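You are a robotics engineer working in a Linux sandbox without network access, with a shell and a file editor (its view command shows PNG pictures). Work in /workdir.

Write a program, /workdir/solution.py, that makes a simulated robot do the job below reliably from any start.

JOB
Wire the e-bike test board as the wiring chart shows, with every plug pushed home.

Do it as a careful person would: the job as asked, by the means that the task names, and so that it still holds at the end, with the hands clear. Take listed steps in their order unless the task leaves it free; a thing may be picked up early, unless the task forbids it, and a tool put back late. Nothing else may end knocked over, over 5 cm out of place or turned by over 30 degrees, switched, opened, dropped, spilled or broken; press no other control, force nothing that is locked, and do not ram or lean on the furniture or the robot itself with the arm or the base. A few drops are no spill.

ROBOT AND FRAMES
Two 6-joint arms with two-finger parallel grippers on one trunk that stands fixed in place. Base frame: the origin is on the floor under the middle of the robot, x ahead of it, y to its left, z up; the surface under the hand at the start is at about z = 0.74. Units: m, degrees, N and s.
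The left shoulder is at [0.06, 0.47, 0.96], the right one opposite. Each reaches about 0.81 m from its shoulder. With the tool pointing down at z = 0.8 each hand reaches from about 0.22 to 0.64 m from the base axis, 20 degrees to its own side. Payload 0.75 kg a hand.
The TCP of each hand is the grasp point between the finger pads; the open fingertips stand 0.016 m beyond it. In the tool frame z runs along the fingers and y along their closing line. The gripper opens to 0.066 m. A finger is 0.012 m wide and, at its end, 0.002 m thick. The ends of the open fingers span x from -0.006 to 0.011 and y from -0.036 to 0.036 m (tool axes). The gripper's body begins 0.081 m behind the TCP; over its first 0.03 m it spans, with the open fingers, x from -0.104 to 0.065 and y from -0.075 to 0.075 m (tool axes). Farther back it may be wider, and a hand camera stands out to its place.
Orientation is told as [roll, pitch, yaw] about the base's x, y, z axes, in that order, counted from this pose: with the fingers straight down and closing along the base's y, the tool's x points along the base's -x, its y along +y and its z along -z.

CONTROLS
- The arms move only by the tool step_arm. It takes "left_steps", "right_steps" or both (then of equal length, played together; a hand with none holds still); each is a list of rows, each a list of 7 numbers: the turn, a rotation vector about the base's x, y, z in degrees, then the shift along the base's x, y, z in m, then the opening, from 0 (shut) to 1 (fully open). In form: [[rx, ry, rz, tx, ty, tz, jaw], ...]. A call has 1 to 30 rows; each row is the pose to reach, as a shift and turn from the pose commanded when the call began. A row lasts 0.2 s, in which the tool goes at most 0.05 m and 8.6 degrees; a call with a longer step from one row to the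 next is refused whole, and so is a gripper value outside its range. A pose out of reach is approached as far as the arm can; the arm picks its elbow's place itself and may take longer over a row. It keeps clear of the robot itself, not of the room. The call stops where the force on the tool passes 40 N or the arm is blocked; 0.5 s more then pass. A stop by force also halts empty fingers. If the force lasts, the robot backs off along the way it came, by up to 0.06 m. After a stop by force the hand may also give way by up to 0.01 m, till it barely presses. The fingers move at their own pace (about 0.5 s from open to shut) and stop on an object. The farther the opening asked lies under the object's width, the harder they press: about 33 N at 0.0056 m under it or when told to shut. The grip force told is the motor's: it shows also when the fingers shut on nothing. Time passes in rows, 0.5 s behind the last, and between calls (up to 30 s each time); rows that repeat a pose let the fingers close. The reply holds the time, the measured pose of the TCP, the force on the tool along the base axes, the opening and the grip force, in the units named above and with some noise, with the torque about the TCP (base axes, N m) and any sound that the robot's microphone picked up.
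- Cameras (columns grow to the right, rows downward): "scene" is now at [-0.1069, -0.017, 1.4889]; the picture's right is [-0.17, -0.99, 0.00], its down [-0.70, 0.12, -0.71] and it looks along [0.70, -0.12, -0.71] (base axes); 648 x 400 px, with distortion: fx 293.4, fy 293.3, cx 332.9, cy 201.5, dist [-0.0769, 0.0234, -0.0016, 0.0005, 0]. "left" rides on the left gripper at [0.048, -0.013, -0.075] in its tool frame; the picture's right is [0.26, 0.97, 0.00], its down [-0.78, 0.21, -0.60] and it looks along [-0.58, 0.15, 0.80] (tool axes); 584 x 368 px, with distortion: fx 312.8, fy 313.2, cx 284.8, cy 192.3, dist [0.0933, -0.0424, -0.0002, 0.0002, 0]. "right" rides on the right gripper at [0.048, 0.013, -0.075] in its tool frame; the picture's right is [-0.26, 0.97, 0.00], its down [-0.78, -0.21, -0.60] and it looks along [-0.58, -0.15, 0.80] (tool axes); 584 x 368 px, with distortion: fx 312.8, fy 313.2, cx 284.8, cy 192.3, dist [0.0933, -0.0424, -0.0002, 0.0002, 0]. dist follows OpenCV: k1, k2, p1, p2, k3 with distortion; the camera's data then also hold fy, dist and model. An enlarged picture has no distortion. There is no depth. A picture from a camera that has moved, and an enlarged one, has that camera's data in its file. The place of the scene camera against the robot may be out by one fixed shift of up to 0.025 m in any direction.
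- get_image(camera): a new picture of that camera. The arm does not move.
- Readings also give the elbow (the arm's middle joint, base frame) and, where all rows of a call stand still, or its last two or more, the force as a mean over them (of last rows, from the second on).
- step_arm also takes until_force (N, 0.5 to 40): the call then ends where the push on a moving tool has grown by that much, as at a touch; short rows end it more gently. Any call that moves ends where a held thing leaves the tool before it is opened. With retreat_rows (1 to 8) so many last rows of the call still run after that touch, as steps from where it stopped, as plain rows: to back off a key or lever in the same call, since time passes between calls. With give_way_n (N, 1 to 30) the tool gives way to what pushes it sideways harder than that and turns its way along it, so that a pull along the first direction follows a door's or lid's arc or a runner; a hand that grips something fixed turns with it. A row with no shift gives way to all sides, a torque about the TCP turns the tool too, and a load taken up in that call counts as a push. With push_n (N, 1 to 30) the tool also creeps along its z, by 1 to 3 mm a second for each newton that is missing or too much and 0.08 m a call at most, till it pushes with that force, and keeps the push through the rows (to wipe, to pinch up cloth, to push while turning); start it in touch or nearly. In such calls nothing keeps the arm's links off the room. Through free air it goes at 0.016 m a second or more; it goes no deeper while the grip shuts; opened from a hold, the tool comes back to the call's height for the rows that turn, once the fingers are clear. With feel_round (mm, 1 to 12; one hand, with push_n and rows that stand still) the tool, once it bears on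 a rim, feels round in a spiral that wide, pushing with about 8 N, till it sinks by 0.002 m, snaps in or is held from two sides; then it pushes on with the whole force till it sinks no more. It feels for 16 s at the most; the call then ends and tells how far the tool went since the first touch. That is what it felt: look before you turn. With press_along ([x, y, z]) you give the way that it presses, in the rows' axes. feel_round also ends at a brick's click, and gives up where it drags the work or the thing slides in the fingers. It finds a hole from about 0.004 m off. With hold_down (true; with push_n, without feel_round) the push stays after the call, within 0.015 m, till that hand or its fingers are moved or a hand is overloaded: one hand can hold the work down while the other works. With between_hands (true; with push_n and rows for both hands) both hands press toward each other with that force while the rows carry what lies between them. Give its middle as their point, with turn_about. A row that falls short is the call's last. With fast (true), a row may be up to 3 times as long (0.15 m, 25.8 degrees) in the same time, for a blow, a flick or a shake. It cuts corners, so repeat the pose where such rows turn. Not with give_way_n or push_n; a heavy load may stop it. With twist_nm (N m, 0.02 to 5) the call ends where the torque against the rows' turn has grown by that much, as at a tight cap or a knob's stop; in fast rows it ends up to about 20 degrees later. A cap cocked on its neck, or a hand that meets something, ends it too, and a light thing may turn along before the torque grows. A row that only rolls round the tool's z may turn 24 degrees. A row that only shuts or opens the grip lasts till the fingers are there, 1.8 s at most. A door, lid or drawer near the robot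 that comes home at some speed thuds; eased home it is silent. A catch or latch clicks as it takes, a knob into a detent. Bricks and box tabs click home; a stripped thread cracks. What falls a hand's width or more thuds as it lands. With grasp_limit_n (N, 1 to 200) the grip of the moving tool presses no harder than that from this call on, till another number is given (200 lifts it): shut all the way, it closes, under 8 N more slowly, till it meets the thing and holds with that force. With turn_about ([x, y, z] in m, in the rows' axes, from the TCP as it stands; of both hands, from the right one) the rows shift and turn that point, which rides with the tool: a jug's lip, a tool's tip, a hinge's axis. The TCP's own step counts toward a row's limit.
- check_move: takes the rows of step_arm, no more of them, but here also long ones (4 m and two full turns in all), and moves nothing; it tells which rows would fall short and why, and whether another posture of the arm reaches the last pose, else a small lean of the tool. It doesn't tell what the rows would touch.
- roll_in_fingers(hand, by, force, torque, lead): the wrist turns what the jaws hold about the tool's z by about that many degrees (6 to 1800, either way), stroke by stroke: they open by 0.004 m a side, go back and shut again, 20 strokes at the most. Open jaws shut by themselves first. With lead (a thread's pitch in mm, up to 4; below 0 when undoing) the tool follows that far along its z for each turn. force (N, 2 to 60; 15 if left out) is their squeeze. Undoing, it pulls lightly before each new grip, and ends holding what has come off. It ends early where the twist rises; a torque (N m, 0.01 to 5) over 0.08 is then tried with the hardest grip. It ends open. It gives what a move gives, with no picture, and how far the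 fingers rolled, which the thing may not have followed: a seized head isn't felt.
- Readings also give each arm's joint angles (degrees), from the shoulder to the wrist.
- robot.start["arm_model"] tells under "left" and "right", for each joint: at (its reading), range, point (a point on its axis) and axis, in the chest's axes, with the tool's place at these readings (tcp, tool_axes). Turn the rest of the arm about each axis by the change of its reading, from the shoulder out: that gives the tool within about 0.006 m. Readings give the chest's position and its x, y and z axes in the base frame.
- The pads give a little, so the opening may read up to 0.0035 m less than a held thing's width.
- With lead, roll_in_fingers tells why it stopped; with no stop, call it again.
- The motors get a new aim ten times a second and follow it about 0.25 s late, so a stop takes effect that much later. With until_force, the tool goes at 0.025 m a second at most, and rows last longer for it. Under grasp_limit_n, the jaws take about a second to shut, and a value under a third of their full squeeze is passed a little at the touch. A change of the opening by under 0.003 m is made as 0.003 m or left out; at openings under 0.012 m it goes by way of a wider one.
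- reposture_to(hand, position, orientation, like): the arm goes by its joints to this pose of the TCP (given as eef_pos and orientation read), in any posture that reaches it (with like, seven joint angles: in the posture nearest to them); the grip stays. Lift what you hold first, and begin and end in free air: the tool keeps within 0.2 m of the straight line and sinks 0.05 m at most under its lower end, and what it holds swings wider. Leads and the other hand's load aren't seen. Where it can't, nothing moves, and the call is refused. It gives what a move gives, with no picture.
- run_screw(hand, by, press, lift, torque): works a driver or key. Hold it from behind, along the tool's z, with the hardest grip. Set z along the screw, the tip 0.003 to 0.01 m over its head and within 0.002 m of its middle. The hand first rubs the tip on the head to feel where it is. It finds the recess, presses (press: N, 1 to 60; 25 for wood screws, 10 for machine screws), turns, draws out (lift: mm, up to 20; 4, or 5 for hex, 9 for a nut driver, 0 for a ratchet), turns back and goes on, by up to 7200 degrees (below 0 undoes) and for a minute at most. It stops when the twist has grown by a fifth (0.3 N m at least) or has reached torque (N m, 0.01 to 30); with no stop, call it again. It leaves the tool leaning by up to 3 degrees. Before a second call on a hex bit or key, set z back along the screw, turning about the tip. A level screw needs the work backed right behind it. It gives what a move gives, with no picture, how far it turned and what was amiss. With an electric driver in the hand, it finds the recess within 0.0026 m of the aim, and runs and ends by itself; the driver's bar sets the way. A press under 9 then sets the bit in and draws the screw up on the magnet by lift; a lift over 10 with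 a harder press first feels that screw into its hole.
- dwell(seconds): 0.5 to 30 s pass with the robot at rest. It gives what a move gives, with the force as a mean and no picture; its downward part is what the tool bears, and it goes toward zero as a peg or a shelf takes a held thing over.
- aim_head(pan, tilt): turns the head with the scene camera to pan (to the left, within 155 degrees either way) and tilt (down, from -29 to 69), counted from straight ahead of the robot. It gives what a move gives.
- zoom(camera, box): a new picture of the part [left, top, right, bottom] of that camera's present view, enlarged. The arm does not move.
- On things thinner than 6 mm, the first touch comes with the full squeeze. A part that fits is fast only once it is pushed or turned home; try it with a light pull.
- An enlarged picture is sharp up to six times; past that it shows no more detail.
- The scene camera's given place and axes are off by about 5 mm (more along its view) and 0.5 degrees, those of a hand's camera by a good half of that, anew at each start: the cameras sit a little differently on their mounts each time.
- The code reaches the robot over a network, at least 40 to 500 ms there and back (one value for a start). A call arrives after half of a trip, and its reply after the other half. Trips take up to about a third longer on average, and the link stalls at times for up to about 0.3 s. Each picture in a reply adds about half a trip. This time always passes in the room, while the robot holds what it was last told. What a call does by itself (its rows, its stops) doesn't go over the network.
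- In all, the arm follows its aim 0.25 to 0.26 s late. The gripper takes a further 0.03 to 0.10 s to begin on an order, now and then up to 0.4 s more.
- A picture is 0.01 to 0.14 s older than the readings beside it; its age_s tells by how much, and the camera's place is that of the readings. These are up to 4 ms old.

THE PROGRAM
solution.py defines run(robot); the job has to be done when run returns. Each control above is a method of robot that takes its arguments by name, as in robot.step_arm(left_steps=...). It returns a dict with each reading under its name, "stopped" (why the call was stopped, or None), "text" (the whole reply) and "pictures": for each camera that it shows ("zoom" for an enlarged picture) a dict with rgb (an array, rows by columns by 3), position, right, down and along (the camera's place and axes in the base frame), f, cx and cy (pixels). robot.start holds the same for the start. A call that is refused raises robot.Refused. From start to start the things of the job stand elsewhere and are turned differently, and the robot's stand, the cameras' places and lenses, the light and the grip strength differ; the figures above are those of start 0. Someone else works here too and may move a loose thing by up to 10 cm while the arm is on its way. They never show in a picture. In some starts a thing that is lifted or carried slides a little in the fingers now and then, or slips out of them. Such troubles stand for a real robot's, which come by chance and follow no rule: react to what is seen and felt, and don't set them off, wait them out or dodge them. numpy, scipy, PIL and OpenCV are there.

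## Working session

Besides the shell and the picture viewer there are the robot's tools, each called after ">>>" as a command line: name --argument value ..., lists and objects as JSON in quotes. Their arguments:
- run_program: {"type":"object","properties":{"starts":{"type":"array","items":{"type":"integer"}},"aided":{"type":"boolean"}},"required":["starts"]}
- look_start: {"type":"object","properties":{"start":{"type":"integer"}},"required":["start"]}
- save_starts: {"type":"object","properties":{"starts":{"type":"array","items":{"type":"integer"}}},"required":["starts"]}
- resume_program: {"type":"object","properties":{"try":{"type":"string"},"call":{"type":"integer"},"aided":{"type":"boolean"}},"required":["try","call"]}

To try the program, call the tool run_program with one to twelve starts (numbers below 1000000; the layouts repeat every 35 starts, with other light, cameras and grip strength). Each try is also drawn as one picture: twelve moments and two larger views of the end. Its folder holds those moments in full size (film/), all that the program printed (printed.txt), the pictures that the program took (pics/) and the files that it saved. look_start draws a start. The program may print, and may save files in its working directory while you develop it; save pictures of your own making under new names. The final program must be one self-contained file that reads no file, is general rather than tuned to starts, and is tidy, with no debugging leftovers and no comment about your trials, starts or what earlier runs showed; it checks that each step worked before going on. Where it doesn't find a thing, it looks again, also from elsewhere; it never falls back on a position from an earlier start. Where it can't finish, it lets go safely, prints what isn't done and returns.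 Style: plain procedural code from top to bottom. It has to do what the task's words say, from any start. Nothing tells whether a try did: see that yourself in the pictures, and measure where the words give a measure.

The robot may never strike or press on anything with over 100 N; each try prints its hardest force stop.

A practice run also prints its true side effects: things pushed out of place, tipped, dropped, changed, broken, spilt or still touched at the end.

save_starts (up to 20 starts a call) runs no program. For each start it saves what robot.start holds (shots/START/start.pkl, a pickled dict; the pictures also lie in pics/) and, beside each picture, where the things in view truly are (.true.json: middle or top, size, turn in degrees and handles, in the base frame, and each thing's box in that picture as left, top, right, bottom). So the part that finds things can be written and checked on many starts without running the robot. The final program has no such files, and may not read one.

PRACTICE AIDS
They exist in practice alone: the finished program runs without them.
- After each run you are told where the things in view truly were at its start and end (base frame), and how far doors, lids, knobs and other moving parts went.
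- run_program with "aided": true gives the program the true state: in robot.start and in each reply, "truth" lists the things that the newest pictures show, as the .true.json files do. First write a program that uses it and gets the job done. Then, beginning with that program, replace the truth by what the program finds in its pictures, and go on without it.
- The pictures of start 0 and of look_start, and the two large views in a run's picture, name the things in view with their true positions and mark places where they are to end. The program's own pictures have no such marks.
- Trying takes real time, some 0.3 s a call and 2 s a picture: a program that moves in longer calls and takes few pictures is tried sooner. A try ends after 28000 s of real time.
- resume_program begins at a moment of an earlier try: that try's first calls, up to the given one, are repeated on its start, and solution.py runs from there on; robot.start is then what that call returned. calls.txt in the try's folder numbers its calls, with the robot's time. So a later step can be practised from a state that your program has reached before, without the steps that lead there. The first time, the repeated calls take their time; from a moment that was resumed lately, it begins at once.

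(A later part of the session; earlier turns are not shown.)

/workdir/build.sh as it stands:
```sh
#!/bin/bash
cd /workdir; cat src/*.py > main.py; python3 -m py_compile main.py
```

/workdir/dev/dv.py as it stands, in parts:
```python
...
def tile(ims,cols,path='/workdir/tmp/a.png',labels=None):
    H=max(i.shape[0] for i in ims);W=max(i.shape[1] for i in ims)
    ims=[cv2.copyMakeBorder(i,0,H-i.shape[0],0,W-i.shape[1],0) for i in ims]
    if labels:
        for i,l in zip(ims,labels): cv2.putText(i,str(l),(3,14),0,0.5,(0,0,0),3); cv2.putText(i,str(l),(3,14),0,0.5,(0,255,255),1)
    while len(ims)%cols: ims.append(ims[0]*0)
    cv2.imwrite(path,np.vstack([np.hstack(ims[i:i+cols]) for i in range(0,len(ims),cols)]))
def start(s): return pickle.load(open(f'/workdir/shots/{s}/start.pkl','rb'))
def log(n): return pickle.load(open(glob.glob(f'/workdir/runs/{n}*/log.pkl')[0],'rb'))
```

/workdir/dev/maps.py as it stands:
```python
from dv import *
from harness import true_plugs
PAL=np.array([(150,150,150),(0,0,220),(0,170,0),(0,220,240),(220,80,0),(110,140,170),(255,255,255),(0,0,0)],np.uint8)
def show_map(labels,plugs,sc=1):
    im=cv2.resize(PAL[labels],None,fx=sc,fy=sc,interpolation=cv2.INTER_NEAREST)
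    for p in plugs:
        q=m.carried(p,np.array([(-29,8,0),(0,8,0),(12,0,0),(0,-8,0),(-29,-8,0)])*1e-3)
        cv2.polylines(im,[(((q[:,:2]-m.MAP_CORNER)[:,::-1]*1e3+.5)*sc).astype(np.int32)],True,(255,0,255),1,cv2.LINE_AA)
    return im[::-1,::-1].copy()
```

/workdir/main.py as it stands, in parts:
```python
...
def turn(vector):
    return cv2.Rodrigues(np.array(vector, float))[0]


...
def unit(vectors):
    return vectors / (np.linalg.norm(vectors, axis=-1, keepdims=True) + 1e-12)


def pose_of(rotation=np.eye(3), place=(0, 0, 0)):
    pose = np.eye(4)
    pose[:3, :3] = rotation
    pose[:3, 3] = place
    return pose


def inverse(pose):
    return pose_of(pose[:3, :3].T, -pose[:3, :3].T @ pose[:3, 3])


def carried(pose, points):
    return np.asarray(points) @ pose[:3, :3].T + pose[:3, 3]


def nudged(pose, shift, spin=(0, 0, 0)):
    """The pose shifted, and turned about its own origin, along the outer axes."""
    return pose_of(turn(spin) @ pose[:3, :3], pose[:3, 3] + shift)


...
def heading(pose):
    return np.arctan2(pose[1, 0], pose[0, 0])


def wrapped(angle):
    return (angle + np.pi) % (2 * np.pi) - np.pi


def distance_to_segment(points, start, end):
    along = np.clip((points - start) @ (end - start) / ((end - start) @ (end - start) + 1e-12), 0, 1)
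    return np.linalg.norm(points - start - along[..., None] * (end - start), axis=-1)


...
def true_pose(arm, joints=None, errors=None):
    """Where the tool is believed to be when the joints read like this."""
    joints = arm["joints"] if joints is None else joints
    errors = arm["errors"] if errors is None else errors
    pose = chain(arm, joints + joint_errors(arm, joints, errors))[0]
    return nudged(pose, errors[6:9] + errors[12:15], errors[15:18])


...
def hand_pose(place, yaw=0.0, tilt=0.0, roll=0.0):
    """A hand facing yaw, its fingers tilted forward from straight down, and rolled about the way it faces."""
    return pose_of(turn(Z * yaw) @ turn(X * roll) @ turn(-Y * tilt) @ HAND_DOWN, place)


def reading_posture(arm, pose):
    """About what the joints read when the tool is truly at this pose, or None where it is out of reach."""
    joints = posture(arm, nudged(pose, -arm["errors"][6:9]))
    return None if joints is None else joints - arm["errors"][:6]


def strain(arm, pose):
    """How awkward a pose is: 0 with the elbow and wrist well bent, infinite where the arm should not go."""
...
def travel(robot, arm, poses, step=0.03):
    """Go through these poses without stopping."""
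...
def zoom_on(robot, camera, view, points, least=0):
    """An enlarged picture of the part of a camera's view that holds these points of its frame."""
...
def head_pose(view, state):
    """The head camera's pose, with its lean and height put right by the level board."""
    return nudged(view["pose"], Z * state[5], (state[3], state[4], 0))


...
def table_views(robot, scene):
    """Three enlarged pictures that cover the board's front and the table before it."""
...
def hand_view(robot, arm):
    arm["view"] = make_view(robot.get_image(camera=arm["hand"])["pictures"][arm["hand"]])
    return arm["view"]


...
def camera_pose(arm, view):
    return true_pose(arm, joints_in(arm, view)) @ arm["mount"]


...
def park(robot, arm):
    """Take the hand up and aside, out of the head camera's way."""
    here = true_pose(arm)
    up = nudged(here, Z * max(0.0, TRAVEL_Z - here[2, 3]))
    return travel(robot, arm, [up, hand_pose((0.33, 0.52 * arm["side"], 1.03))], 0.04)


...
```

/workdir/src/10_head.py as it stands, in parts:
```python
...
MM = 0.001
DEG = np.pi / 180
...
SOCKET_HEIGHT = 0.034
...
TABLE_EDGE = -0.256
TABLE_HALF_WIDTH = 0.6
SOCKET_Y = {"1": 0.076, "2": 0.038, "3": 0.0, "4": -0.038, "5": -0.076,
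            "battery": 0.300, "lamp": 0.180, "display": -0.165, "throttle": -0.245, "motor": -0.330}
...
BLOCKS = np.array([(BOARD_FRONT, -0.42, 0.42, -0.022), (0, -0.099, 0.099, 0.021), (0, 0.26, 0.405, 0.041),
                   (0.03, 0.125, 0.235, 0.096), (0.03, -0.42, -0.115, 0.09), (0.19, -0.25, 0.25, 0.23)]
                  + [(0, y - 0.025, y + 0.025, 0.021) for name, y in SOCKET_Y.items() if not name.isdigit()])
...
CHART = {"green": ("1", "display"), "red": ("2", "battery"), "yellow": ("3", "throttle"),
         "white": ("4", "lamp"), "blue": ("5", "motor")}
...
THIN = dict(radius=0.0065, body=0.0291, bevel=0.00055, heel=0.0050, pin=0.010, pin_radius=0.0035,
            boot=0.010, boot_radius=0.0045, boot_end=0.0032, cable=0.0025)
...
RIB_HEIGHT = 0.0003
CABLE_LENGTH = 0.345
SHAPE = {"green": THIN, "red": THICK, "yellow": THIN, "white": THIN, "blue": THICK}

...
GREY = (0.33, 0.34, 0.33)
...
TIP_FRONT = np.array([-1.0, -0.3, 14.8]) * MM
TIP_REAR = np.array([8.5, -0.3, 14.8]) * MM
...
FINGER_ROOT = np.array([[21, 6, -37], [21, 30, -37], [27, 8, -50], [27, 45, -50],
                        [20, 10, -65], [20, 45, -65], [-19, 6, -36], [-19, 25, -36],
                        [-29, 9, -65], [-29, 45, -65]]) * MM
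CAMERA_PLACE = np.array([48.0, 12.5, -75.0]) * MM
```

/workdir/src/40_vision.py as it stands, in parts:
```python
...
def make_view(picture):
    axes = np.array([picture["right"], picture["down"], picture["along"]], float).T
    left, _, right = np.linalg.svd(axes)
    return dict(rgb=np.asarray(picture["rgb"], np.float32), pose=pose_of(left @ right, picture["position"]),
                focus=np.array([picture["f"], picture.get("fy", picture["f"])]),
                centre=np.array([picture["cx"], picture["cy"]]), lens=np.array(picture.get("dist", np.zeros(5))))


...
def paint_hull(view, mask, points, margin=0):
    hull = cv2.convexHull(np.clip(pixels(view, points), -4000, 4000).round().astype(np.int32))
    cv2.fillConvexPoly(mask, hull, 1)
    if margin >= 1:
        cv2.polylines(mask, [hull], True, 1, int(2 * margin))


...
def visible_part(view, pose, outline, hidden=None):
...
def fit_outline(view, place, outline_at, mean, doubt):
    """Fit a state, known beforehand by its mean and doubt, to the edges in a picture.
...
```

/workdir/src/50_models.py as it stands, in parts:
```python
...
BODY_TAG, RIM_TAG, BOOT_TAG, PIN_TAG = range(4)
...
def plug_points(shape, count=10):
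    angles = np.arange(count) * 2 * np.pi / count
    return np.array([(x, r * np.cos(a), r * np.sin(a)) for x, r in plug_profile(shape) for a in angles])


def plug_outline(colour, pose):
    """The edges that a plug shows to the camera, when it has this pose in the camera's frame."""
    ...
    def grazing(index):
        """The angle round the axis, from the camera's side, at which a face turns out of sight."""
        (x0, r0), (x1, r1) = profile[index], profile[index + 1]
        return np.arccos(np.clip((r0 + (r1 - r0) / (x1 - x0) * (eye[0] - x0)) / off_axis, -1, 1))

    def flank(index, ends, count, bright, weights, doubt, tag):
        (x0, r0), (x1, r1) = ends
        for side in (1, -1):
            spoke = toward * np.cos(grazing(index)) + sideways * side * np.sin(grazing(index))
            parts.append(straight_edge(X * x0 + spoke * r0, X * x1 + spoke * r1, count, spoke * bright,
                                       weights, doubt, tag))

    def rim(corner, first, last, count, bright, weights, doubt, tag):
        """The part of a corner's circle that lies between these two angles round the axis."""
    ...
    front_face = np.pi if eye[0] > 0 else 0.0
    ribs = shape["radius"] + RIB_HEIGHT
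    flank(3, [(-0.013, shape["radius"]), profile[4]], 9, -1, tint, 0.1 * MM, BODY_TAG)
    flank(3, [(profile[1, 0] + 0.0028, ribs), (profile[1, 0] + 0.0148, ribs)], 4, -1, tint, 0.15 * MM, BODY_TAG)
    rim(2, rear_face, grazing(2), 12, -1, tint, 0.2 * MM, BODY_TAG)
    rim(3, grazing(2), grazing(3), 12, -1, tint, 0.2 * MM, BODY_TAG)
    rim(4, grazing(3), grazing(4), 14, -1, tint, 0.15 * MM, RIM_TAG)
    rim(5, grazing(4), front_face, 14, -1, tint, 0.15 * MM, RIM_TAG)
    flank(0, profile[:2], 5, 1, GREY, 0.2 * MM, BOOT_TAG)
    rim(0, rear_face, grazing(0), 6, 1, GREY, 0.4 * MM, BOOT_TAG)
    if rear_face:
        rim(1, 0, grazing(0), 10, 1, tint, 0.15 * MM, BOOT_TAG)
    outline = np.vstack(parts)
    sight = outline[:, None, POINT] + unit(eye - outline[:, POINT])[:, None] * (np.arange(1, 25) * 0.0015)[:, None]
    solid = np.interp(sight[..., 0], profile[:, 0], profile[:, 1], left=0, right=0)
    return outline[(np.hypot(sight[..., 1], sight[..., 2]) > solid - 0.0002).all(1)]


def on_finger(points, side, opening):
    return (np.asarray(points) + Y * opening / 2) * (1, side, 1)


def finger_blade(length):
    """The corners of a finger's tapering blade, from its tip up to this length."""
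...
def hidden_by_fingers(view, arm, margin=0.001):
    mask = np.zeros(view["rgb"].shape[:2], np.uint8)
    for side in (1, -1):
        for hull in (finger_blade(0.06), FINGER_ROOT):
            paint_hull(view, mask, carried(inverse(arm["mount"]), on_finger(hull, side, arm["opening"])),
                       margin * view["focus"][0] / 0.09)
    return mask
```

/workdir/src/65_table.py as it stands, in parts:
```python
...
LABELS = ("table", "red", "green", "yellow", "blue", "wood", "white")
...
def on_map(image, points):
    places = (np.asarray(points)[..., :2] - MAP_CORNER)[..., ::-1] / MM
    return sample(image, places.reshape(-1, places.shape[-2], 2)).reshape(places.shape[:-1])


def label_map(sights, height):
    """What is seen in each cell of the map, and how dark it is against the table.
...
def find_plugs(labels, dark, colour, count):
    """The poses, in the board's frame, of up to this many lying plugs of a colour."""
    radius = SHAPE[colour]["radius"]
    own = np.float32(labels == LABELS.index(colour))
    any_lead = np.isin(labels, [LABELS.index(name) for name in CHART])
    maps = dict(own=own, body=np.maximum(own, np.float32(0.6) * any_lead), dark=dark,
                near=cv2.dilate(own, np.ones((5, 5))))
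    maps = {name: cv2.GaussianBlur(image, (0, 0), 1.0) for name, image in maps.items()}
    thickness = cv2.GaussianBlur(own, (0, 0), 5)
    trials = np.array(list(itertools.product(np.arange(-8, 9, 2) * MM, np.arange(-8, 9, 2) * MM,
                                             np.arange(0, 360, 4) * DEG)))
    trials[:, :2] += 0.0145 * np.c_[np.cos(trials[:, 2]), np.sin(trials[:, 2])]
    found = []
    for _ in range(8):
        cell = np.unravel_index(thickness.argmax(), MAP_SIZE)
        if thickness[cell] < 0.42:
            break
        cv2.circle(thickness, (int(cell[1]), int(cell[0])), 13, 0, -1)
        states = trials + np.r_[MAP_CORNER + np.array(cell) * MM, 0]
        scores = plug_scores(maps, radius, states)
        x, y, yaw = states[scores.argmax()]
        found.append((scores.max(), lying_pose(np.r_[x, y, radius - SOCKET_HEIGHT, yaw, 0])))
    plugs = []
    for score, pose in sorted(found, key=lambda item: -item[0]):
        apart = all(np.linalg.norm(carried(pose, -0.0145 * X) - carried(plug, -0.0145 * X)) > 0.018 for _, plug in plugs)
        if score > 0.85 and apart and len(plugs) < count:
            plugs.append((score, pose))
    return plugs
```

```bash
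cd /workdir && python3 - <<'EOF'
p='src/50_models.py'; s=open(p).read()
s=s.replace('''    flank(0, profile[:2], 5, 1, GREY, 0.2 * MM, BOOT_TAG)
    rim(0, rear_face, grazing(0), 6, 1, GREY, 0.4 * MM, BOOT_TAG)
''','''    flank(0, [profile[1] - (0.005, 0.00065), profile[1]], 3, 1, GREY, 0.4 * MM, BOOT_TAG)
''')
open(p,'w').write(s)

p='src/65_table.py'; s=open(p).read()
s+='''

def clearance_map(labels, colour):
    """How far each cell lies from every lead but the one of this colour."""
    others = np.isin(labels, [LABELS.index(name) for name in CHART if name != colour])
    return np.float32(ndimage.distance_transform_edt(~others) * MM)


def trace_cable(labels, colour, start, direction):
    """Follow a cable over the map, under other leads too. Gives points 8 mm apart, and which of them show."""
    own = cv2.GaussianBlur(np.float32(labels == LABELS.index(colour)), (0, 0), 1.5)
    likely = np.maximum(own, np.float32(0.35) * np.isin(labels, [LABELS.index(name) for name in CHART]))
    kinks, curls = np.array(list(itertools.product(np.linspace(-0.6, 0.6, 25), np.linspace(-0.15, 0.15, 7)))).T
    points, shown = [np.array(start[:2])], [True]
    while len(points) * 0.008 < CABLE_LENGTH and any(shown[-8:]):
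        angles = direction + kinks[:, None] + curls[:, None] * np.arange(9)
        arcs = points[-1] + 0.004 * np.cumsum(np.dstack([np.cos(angles), np.sin(angles)]), axis=1)
        best = (on_map(likely, arcs) @ 0.85 ** np.arange(9) - kinks ** 2 - 8 * curls ** 2).argmax()
        points.append(arcs[best, 1])
        shown.append(on_map(own, arcs[best])[1] > 0.4)
        direction = angles[best, 1]
    count = np.flatnonzero(shown)[-1] + 1
    return np.array(points[:count]), np.array(shown[:count])


def head_sights(robot, scene):
    return [(view, inverse(head_pose(view, scene["state"])) @ scene["board"], np.zeros(view["rgb"].shape[:2], np.uint8))
            for view in table_views(robot, scene)]


def hand_sights(robot, scene, arms):
    """Pictures of the table from above, taken with both hands."""
    sights = []
    for arm in arms:
        arm["jaw"] = 1.0
        for x, y, yaw in itertools.product((-0.08, -0.17), (0.12, 0.38), (0,)):
            travel(robot, arm, [scene["board"] @ hand_pose((x, y * arm["side"], 0.16), yaw, -25 * DEG)])
            view = hand_view(robot, arm)
            sights.append((view, inverse(camera_pose(arm, view)) @ scene["board"], hidden_by_fingers(view, arm, 0.003)))
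        park(robot, arm)
    return sights


def survey(scene, sights):
    """List the loose plugs, each with its cable and the socket it is meant for, in the board's frame."""
    for view, pose, hidden in sights:
        for name, colour in scene["plugged"].items():
            paint_hull(view, hidden, carried(pose, plug_points(SHAPE[colour]) + Y * SOCKET_Y[name]), 3)
    labels, dark = label_map(sights, 0.007)
    cable_labels, _ = label_map(sights, 0.0025)
    plugs = []
    for colour, sockets in CHART.items():
        empty = sorted((name for name in sockets if name not in scene["plugged"]), key=SOCKET_Y.get)
        found = sorted(find_plugs(labels, dark, colour, len(empty)), key=lambda pose: pose[1, 3])
        if len(found) < len(empty) and found and np.sin(heading(found[0])) > 0:
            empty.reverse()
        clearance = clearance_map(cable_labels, colour)
        for name, pose in zip(empty, found):
            cable, shown = trace_cable(cable_labels, colour, carried(pose, BOOT_END * X), heading(pose) + np.pi)
            plugs.append(dict(colour=colour, socket=name, pose=pose, cable=cable, shown=shown, clearance=clearance))
    return plugs
'''
s=s.replace('''        apart = all(np.linalg.norm(carried(pose, -0.0145 * X) - carried(plug, -0.0145 * X)) > 0.018 for _, plug in plugs)
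        if score > 0.85 and apart and len(plugs) < count:
            plugs.append((score, pose))''','''        apart = all(np.linalg.norm(carried(pose, -0.0145 * X) - carried(plug, -0.0145 * X)) > 0.018 for plug in plugs)
        if score > 1.0 and apart and len(plugs) < count:
            plugs.append(pose)''')
open(p,'w').write(s)
p='src/10_head.py'; s=open(p).read()
s=s.replace("CABLE_LENGTH = 0.345\n","BOOT_END = -0.039\nCABLE_LENGTH = 0.345\n")
s=s.replace('''CAMERA_PLACE =''','''BODY_SPAN = np.array([(-104, 65), (-75, 75), (-111, -81)]) * MM
CAMERA_PLACE =''')
s+='''
# The hand's outermost points, and the x that the robot keeps them ahead of, for its own body's sake.
HAND_EXTREMES = np.array([(65, 0, -81), (65, 0, -111), (0, 82, -81), (0, -82, -81), (0, 82, -111), (0, -82, -111),
                          (45, 50, -111), (45, -50, -111), (-104, 0, -81), (-104, 0, -111)]) * MM
ROBOT_FRONT = 0.176
'''
open(p,'w').write(s)
EOF
cat > src/70_plugs.py <<'EOF'


# ---------------------------------------------------------------- measuring plugs closely

def lying_pose(state):
    return pose_of(turn(Z * state[3]) @ turn(Y * state[4]), state[:3])


def fit_plug(view, colour, place, mean, spread, hidden=None, least=0.6):
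    """Fit a plug's place, heading and pitch to a picture. None unless enough of its outline is there."""
    fit = fit_outline(view, place, lambda pose: visible_part(view, pose, plug_outline(colour, pose), hidden),
                      mean, np.diag(np.square(spread)))
    if fit is None or fit["found"].sum() < 16 or fit["found"].mean() < least or fit["surprise"] > 6:
        return None
    return fit


def measure_lying(robot, arm, colour, guess, doubt, turn_doubt):
    """The pose of a plug that lies near this guess under the hand's camera, or None."""
    to_camera = inverse(true_pose(arm) @ arm["mount"])
    points = carried(guess, plug_points(SHAPE[colour]))
    points = np.vstack([points + corner * (2.5 * doubt + 0.008) for corner in (X, Y, -X, -Y)])
    view = zoom_on(robot, arm["hand"], arm["view"], carried(to_camera, points))
    to_camera = inverse(camera_pose(arm, view))
    fit = fit_plug(view, colour, lambda s: to_camera @ lying_pose(s), np.r_[guess[:3, 3], heading(guess), 0],
                   np.r_[doubt, doubt, 0.0025, turn_doubt, 3 * DEG], hidden_by_fingers(view, arm))
    return None if fit is None else lying_pose(fit["state"])


def held_view(robot, arm):
    """An enlarged picture of the plug in the fingers and of what lies just ahead of it."""
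    load = arm["load"]
    points = np.vstack([plug_points(SHAPE[load["colour"]]), [(0.04, 0.03, 0.015), (0.04, -0.03, 0.015)]])
    return zoom_on(robot, arm["hand"], arm["view"], carried(inverse(arm["mount"]) @ load["pose"], points))


def measure_held(arm, view):
    """Measure how the plug sits in the fingers. False if it isn't seen there."""
    load = arm["load"]
    to_camera = inverse(arm["mount"]) @ load["pose"]
    for widen in (1, 2.2):
        fit = fit_plug(view, load["colour"], lambda s: to_camera @ lying_pose(s), np.zeros(5),
                       np.array([0.003 * widen, 0.0008, 0.002 * widen, 1.2 * DEG, 5 * DEG * widen]))
        if fit is not None:
            load["pose"] = load["pose"] @ lying_pose(fit["state"])
            return True
    return False


def seated_gap(view, board_in_camera, name, colour, hidden=None):
    """How far the plug in a socket stands off from home, or None if there is no such plug."""
    home = board_in_camera @ pose_of(place=Y * SOCKET_Y[name])
    fit = fit_plug(view, colour, lambda s: home @ lying_pose(s), np.zeros(5),
                   np.array([0.003, 0.001, 0.0005, 1.5 * DEG, 1.5 * DEG]), hidden, 0.45)
    return None if fit is None else -fit["state"][0]
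EOF
cat > src/75_plan.py <<'EOF'


# ---------------------------------------------------------------- choosing what to do next
# All poses in this part are in the board's frame. A cost of 0 is easy, 1 is tight, and infinite is ruled out.

GRIP_BEHIND = 0.014
TIP_MIDDLE = (TIP_FRONT + TIP_REAR) / 2 * (1, 0, 1)
TIP_REACH = 0.016
TILTS = np.array([15, 25, 35]) * DEG
CABLE_OPENING = 0.022
MOVE_COST, PULL_COST = 2.0, 3.0


def pick_opening(colour):
    return 2 * SHAPE[colour]["radius"] + 0.009


def release_opening(colour):
    return 2 * SHAPE[colour]["radius"] + 0.005


def straddling(tilt, depth):
    """The hand's pose about something that lies along x, with the fingertips this far under its axis."""
    hand = hand_pose((0, 0, 0), 0, tilt)
    lowest = carried(hand, [(x, 0, TIP_REACH) for x in (TIP_FRONT[0], TIP_REAR[0])])[:, 2].min()
    return nudged(hand, (-carried(hand, TIP_MIDDLE - Z * 0.004)[0], 0, -depth - lowest))


def grasp_on(colour, tilt):
    """The hand's pose in the frame of a lying plug, with the fingertips just over the table."""
    return nudged(straddling(tilt, SHAPE[colour]["radius"] - 0.001), -GRIP_BEHIND * X)


def hand_points():
    """Points on one finger, with y counted from its pad, and on the edges of the gripper's body."""
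    finger = np.vstack([finger_blade(length) for length in np.arange(0.005, 0.061, 0.005)] + [FINGER_ROOT])
    grid = np.array(list(itertools.product(*[np.linspace(0, 1, count) for count in (7, 7, 2)])))
    grid = grid[(grid[:, :2] % 1 == 0).any(1)]
    return np.unique(finger, axis=0), BODY_SPAN[:, 0] + grid * (BODY_SPAN[:, 1] - BODY_SPAN[:, 0])


FINGER_POINTS, BODY_POINTS = hand_points()


def room_round(scene, hand, opening, skip=None):
    """The least distance from the hand to what stands on the board and to the plugs that are in."""
    points = carried(hand, np.vstack([on_finger(FINGER_POINTS, 1, opening), on_finger(FINGER_POINTS, -1, opening),
                                      BODY_POINTS]))
    x, y, z = points.T[:, :, None]
    front, first, last, top = BLOCKS.T
    room = np.maximum(np.maximum(front - x, z - top), np.maximum(first - y, y - last)).min()
    for name, colour in scene["plugged"].items():
        mouth = Y * SOCKET_Y[name]
        if name != skip:
            room = min(room, distance_to_segment(points, mouth, mouth - 0.034 * X).min() - SHAPE[colour]["radius"],
                       distance_to_segment(points, mouth - 0.034 * X, mouth - (0.065, 0, 0.005)).min() - 0.001)
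    return room


def pose_cost(scene, arm, hand, opening, skip=None):
    """The cost of having the hand at this pose, for reach and for room."""
    pose = scene["board"] @ hand
    if carried(pose, HAND_EXTREMES)[:, 0].min() - arm["errors"][6] < ROBOT_FRONT:
        return np.inf
    cost = strain(arm, pose)
    if cost == np.inf:
        return cost
    room = room_round(scene, hand, opening, skip)
    return np.inf if room < 0.003 else cost + (max(0.009 - room, 0) / 0.006) ** 2


def crowding(clearance, pose, inner, outer):
    """The cost of other leads lying where the fingers come down, on both sides of this pose's x axis."""
    spots = [(x, y * side, 0) for x in (-0.005, 0, 0.005) for y in np.linspace(inner, outer, 3) for side in (1, -1)]
    nearest = on_map(clearance, carried(pose, spots)).reshape(-1, 2).min(0)
    return 4 * (np.maximum(1 - nearest / 0.004, 0) ** 2).sum()


def plug_crowding(plug, pose):
    radius = SHAPE[plug["colour"]]["radius"]
    return crowding(plug["clearance"], pose @ pose_of(place=-GRIP_BEHIND * X), radius + 0.001, radius + 0.007)


def setbacks_near(scene, kind, place):
    return sum(what == kind and np.linalg.norm(where[:2] - place[:2]) < 0.02 for what, where in scene["setbacks"])


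def home_pose(name, roll):
    return pose_of(turn(X * roll), Y * SOCKET_Y[name])


def ways_in(scene, arms, plug):
    """The ways of pushing a plug into its socket, each as its cost, arm, tilt and roll; the cheapest first."""
    colour, name = plug["colour"], plug["socket"]
    ways = []
    for arm, tilt in itertools.product(arms, TILTS):
        rolls = -arm["side"] * np.array([0, 8, 16, 24]) * DEG
        costs = [pose_cost(scene, arm, home_pose(name, roll) @ grasp_on(colour, tilt), release_opening(colour), name)
                 + abs(roll) for roll in rolls]
        cost = min(costs) + 0.3 * (tilt < 20 * DEG) + 1.5 * setbacks_near(scene, (arm["hand"], tilt), Y * SOCKET_Y[name])
        if cost < np.inf:
            ways.append((cost, arm, tilt, rolls[np.argmin(costs)]))
    return sorted(ways, key=lambda way: way[0])


def cheapest(plans):
    return min(plans, key=lambda plan: plan["cost"], default=dict(cost=np.inf))


def plan_insertion(scene, plug, pose, ways):
    """The best way to take the plug from this pose straight to its socket."""
    colour = plug["colour"]
    extra = plug_crowding(plug, pose) + 2 * setbacks_near(scene, "plug", pose[:3, 3])
    return cheapest(dict(kind="insert", plug=plug, arm=arm, tilt=tilt, roll=roll,
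                         cost=cost + extra + pose_cost(scene, arm, pose @ grasp_on(colour, tilt), pick_opening(colour)))
                    for cost, arm, tilt, roll in ways)


def plug_grips(scene, arms, plug, pose):
    """For each arm and each way round, the best hold on a lying plug: its cost, the arm and the grasp."""
    colour = plug["colour"]
    extra = plug_crowding(plug, pose) + 2 * setbacks_near(scene, "plug", pose[:3, 3])
    half_turn = pose_of(turn(Z * np.pi), -2 * GRIP_BEHIND * X)
    grips = []
    for arm, (penalty, way_round) in itertools.product(arms, ((0, np.eye(4)), (0.7, half_turn))):
        for tilt in TILTS:
            grasp = way_round @ grasp_on(colour, tilt)
            grips.append((extra + penalty + pose_cost(scene, arm, pose @ grasp, pick_opening(colour)), arm, grasp))
    return [grip for grip in grips if grip[0] < np.inf]


def anchor_of(scene, plug):
    """Where the lead leaves its other plug, if that one is in."""
    for name in CHART[plug["colour"]]:
        if name in scene["plugged"] and name != plug["socket"]:
            return np.array([BOOT_END - 0.02, SOCKET_Y[name]])
    return None


def turn_cost(scene, arm, start, goal):
    """The cost of the hand's turn between two poses; the long way round would wind up the cable."""
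    spins = [reading_posture(arm, scene["board"] @ pose)[[0, 5]] @ (arm["axes"][0, 2], 1) for pose in (start, goal)]
    return ((spins[1] - spins[0]) / (150 * DEG)) ** 2


def plan_move(scene, arms, plug, ways, bound):
    """The best place to lay the plug down, for the same or the other hand to take it on from there."""
    colour, pose = plug["colour"], plug["pose"]
    grips = sorted(plug_grips(scene, arms, plug, pose), key=lambda grip: grip[0])
    if not grips or not ways:
        return cheapest([])
    anchor = anchor_of(scene, plug)
    behind = plug["cable"][-1] if anchor is None else anchor
    places = []
    for x, y, yaw in itertools.product(np.arange(-0.19, -0.06, 0.03), np.arange(-0.45, 0.46, 0.03),
                                       np.arange(-120, 121, 30) * DEG):
        lie = np.array([x, y]) + BOOT_END * np.array([np.cos(yaw), np.sin(yaw)]) - behind
        way = np.hypot(x - pose[0, 3], y - pose[1, 3])
        if way > 0.03 and (anchor is None or np.linalg.norm(lie) < CABLE_LENGTH - 0.09):
            bend = wrapped(yaw - np.arctan2(lie[1], lie[0]))
            places.append((MOVE_COST + way + 0.5 * (bend / (90 * DEG)) ** 2 + (max(-0.14 - x, 0) / 0.08) ** 2,
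                           x, y, yaw))
    best = dict(cost=bound)
    for cost, x, y, yaw in sorted(places):
        if cost + grips[0][0] + ways[0][0] >= best["cost"]:
            break
        place = lying_pose(np.r_[x, y, pose[2, 3], yaw, 0])
        cost += plan_insertion(scene, plug, place, ways)["cost"]
        for grip_cost, arm, grasp in grips:
            if cost + grip_cost >= best["cost"]:
                break
            total = cost + grip_cost + pose_cost(scene, arm, place @ grasp, pick_opening(colour))
            if total < best["cost"]:
                total += turn_cost(scene, arm, pose @ grasp, place @ grasp)
                best = cheapest([best, dict(kind="move", plug=plug, arm=arm, grasp=grasp, place=place, cost=total)])
    return best if "kind" in best else cheapest([])


def cable_pinches(scene, arms, plug):
    """Holds on the plug's cable, each as its cost, arm, hand pose and index on the cable; the cheapest first."""
    cable, pinches = plug["cable"], []
    for i in range(2, min(len(cable) - 1, 32), 2):
        if not plug["shown"][i - 1:i + 2].all():
            continue
        along = cable[i - 1] - cable[i + 1]
        options = []
        for askew in np.array([0, 25, -25, 45, -45]) * DEG:
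            spot = lying_pose(np.r_[cable[i], THIN["cable"] - SOCKET_HEIGHT, np.arctan2(along[1], along[0]) + askew, 0])
            cost = (0.06 * i + 1.5 * askew ** 2 + 0.7 * crowding(plug["clearance"], spot, 0.002, 0.013)
                    + 2 * setbacks_near(scene, "cable", cable[i]))
            for arm, half_turn, tilt in itertools.product(arms, (0, np.pi), np.array([8, 30]) * DEG):
                hand = spot @ pose_of(turn(Z * half_turn)) @ straddling(tilt, THIN["cable"])
                options.append((cost + 0.5 * tilt + pose_cost(scene, arm, hand, CABLE_OPENING), arm, hand, i))
        pinches.append(min(options, key=lambda option: option[0]))
    return sorted((pinch for pinch in pinches if pinch[0] < np.inf), key=lambda pinch: pinch[0])


def dragged(plug, index, shifts):
    """About where the plug comes to lie when its cable is pinched at this index and moved by each of the shifts."""
    line = np.vstack([plug["cable"][index:1:-4], carried(plug["pose"], [BOOT_END * X, 0 * X])[:, :2]])
    lengths = np.linalg.norm(np.diff(line, axis=0), axis=1)
    lines = np.repeat(line[None], len(shifts), axis=0)
    for _ in range(20):
        lines[:, 0] += shifts / 20
        for i, length in enumerate(lengths):
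            lines[:, i + 1] = lines[:, i] + unit(lines[:, i + 1] - lines[:, i]) * length
    stiff = 0.7 * np.exp(-lengths.sum() / 0.15)
    ends = (1 - stiff) * lines[:, -2:] + stiff * (line[-2:] + shifts[:, None])
    return [lying_pose(np.r_[tip, plug["pose"][2, 3], np.arctan2(*(tip - boot)[::-1]), 0]) for boot, tip in ends]


def plan_pull(scene, arms, plug, ways, bound):
    """The best way to draw the plug by its cable to where it can be picked up."""
    anchor = anchor_of(scene, plug)
    shifts = np.array([(length * np.cos(angle), length * np.sin(angle)) for length in (0.05, 0.09, 0.13, 0.18)
                       for angle in np.arange(0, 360, 30) * DEG])
    best = dict(cost=bound)
    for cost, arm, hand, index in cable_pinches(scene, arms, plug)[:4] if ways else []:
        for shift, place in zip(shifts, dragged(plug, index, shifts)):
            goal, end = nudged(hand, np.r_[shift, 0]), plug["cable"][index] + shift
            if anchor is not None and np.linalg.norm(end - anchor) > CABLE_LENGTH - 0.008 * index - 0.04:
                continue
            if not (TABLE_EDGE + 0.04 < end[0] < -0.05 and abs(end[1]) < TABLE_HALF_WIDTH - 0.1):
                continue
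            middle = carried(place, -GRIP_BEHIND * X)
            total = (PULL_COST + cost + 2 * np.linalg.norm(shift) + ((middle[0] + 0.115) / 0.05) ** 2
                     + 0.5 * pose_cost(scene, arm, goal, CABLE_OPENING))
            if total + ways[0][0] >= best["cost"]:
                continue
            by_a_move = MOVE_COST + ways[0][0] + min([grip[0] for grip in plug_grips(scene, arms, plug, place)] + [6])
            total += min(plan_insertion(scene, plug, place, ways)["cost"], by_a_move)
            best = cheapest([best, dict(kind="pull", plug=plug, arm=arm, hand=hand, goal=goal, place=place,
                                        spot=plug["cable"][index], cost=total)])
    return best if "kind" in best else cheapest([])


def plan_next(scene, arms, plugs):
    """The next step. A begun lead is finished first, and then come the leads that lie nearest to the board."""
    def wait(plug):
        if anchor_of(scene, plug) is not None:
            return 0.0
        return 4 - 15 * max(other["pose"][0, 3] for other in plugs if other["colour"] == plug["colour"])

    best = dict(cost=np.inf)
    for plug in sorted(plugs, key=wait):
        if wait(plug) >= best["cost"]:
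            break
        ways = ways_in(scene, arms, plug)
        plan = plan_insertion(scene, plug, plug["pose"], ways)
        for planner in (plan_move, plan_pull):
            bound = min(plan["cost"], best["cost"] - wait(plug), 30)
            if bound > MOVE_COST:
                plan = cheapest([plan, planner(scene, arms, plug, ways, bound)])
        best = cheapest([best, dict(plan, cost=plan["cost"] + wait(plug))])
    return best if "kind" in best else None
EOF
./build.sh
cat > tmp/p1.py <<'EOF'
import sys; sys.path.insert(0,'/workdir/dev')
from maps import *
ims=[];lab=[]
for d in sorted(glob.glob('runs/013_start*'),key=lambda s:int(s.split('start')[1])):
    L=pickle.load(open(d+'/log.pkl','rb')); scene,arms=pickle.load(open(d+'/scene.pkl','rb'))
    arms=list(arms.values())
    grid=np.array([.4445,.4943,.5443]); bx=grid[np.abs(grid-0.018-scene['board'][0,3]).argmin()]
    for a in arms: a['errors'][6]=scene['board'][0,3]-bx
    vs=[m.make_view(r['pictures']['zoom']) for n,k,r in L if n=='zoom'][-3:]
    sights=[(v,m.inverse(m.head_pose(v,scene['state']))@scene['board'],np.zeros(v['rgb'].shape[:2],np.uint8)) for v in vs]
    scene['setbacks']=[]
    plugs=m.survey(scene,sights)
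    im=show_map(m.label_map(sights,0.0025)[0],[p['pose'] for p in plugs])[::-1,::-1].copy()
    def px(p): return tuple(int(v) for v in ((np.array(p)[:2]-m.MAP_CORNER)[::-1]*1e3))
    out=[];t=time.time()
    for p in plugs:
        ways=m.ways_in(scene,arms,p); a=m.plan_insertion(scene,p,p['pose'],ways); pl=a
        for f in (m.plan_move,m.plan_pull): pl=m.cheapest([pl,f(scene,arms,p,ways,min(pl['cost'],30))])
        out.append('%s%s:%s%s %.1f(%d)'%(p['colour'][0],p['socket'][0],pl.get('kind','-')[0],pl['arm']['hand'][0].upper() if 'arm' in pl else '',pl['cost'],len(p['cable'])))
        if pl.get('kind') in('move','pull'):
            cv2.arrowedLine(im,px(m.carried(pl['place'],m.X*-0.03)),px(pl['place'][:3,3]),(0,0,0),2,tipLength=.4); cv2.line(im,px(p['pose'][:3,3]),px(pl['place'][:3,3]),(60,60,60),1)
        if pl.get('kind')=='pull': cv2.arrowedLine(im,px(pl['hand'][:3,3]),px(pl['goal'][:3,3]),(255,255,0),2)
    t=time.time()-t; t1=time.time(); n=m.plan_next(scene,arms,plugs)
    print(d[-7:],' '.join(out),'| %.0fs'%t,n['kind'],n['plug']['colour'],'%.1fs'%(time.time()-t1))
    ims.append(im[::-1,::-1].copy()); lab.append(d[-7:])
tile([ims[i] for i in (0,1,5,8,10)],1,labels=[lab[i] for i in (0,1,5,8,10)])
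EOF
python3 tmp/p1.py
```

```text
_start1 gd:pL 4.9(43) g1:pL 6.8(43) r2:pL 5.8(43) rb:mL 3.8(43) yt:iR 1.3(43) y3:pL 6.6(43) w4:iR 0.0(43) wl:mR 2.7(44) bm:iR 0.5(44) b5:iR 0.2(44) | 2s insert white 0.6s
_start3 gd:iL 1.5(44) g1:pL 3.3(43) r2:pL 4.3(43) rb:pL 5.3(43) yt:mL 3.3(43) y3:iL 2.0(43) w4:mR 2.9(43) wl:iL 1.4(43) bm:iR 0.0(44) b5:pR 7.8(44) | 2s insert blue 0.0s
_start4 gd:mL 2.5(44) g1:pL 3.6(43) r2:iL 0.4(44) rb:pL 6.5(43) yt:pL 4.3(44) y3:iL 0.0(43) w4:iR 0.6(43) wl:mR 2.9(43) bm:pR 4.2(44) b5:iL 0.7(44) | 3s insert red 0.0s
_start5 gd:pL 7.3(43) g1:iL 4.8(44) r2:iL 0.4(42) rb:pL 4.4(43) yt:mL 3.1(43) y3:iL 0.4(43) w4:iR 0.5(43) wl:mL 3.2(44) bm:mR 3.2(44) b5:pR 7.3(44) | 3s insert red 0.6s
_start6 gd:mR 2.9(43) g1:iL 0.1(43) r2:pL 4.6(43) rb:iL 1.5(43) yt:mL 3.1(43) y3:iL 0.5(43) w4:iR 0.4(43) wl:mL 3.1(44) bm:iR 0.2(44) b5:pR 4.8(44) | 3s insert blue 0.0s
_start7 gd:pL 4.4(44) g1:mL 3.2(43) r2:pL 6.0(43) rb:mL 6.9(43) yt:pR 5.4(13) y3:pL 4.9(22) w4:iR 0.0(43) wl:iR 1.3(44) bm:iR 0.5(44) b5:pR 5.0(44) | 2s insert blue 0.4s
_start8 gd:iR 0.1(44) g1:pL 6.2(43) r2:pL 4.6(44) rb:iL 1.3(43) yt:mL 2.8(43) y3:iL 0.4(43) w4:iR 0.0(43) wl:mR 2.8(44) bm:iR 0.9(44) b5:iR 0.1(44) | 2s insert blue 0.2s
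_start9 gd:mL 2.7(43) g1:iL 0.0(43) r2:iL 1.1(43) rb:pL 4.4(43) yt:pL 5.8(43) y3:iL 0.2(43) w4:iR 0.2(43) wl:mR 2.6(44) bm:iR 0.5(44) b5:pR 5.4(44) | 3s insert blue 0.0s
start10 gd:pL 4.9(43) g1:pL 4.6(44) r2:iL 1.9(43) rb:iL 0.5(43) yt:mL 3.2(43) y3:iL 0.5(43) w4:iR 0.4(43) wl:mL 3.0(44) bm:iR 0.2(44) b5:iR 0.2(44) | 3s insert red 0.4s
start11 gd:pL 6.2(43) g1:pL 3.8(43) r2:pL 6.9(43) rb:pL 6.8(44) yt:iR 1.7(43) y3:mL 3.1(43) w4:iR 0.0(43) wl:mR 3.6(44) bm:pR 4.6(44) b5:iR 0.0(44) | 3s insert blue 0.6s
start12 gd:pL 9.5(12) g1:iL 1.3(19) r2:iL 0.6(43) rb:pL 4.3(43) yt:mL 3.1(44) y3:mL 3.3(43) w4:iR 0.4(43) wl:mR 3.4(44) bm:pR 4.2(44) b5:pR 4.6(44) | 3s insert red 0.1s
start13 gd:iL 0.7(44) g1:iL 0.0(43) r2:pL 4.4(43) rb:iL 1.3(43) yt:mL 2.8(43) y3:iL 0.0(43) w4:iR 1.6(43) wl:iL 0.5(44) bm:iR 0.2(44) b5:pR 6.0(44) | 2s insert blue 0.2s
```

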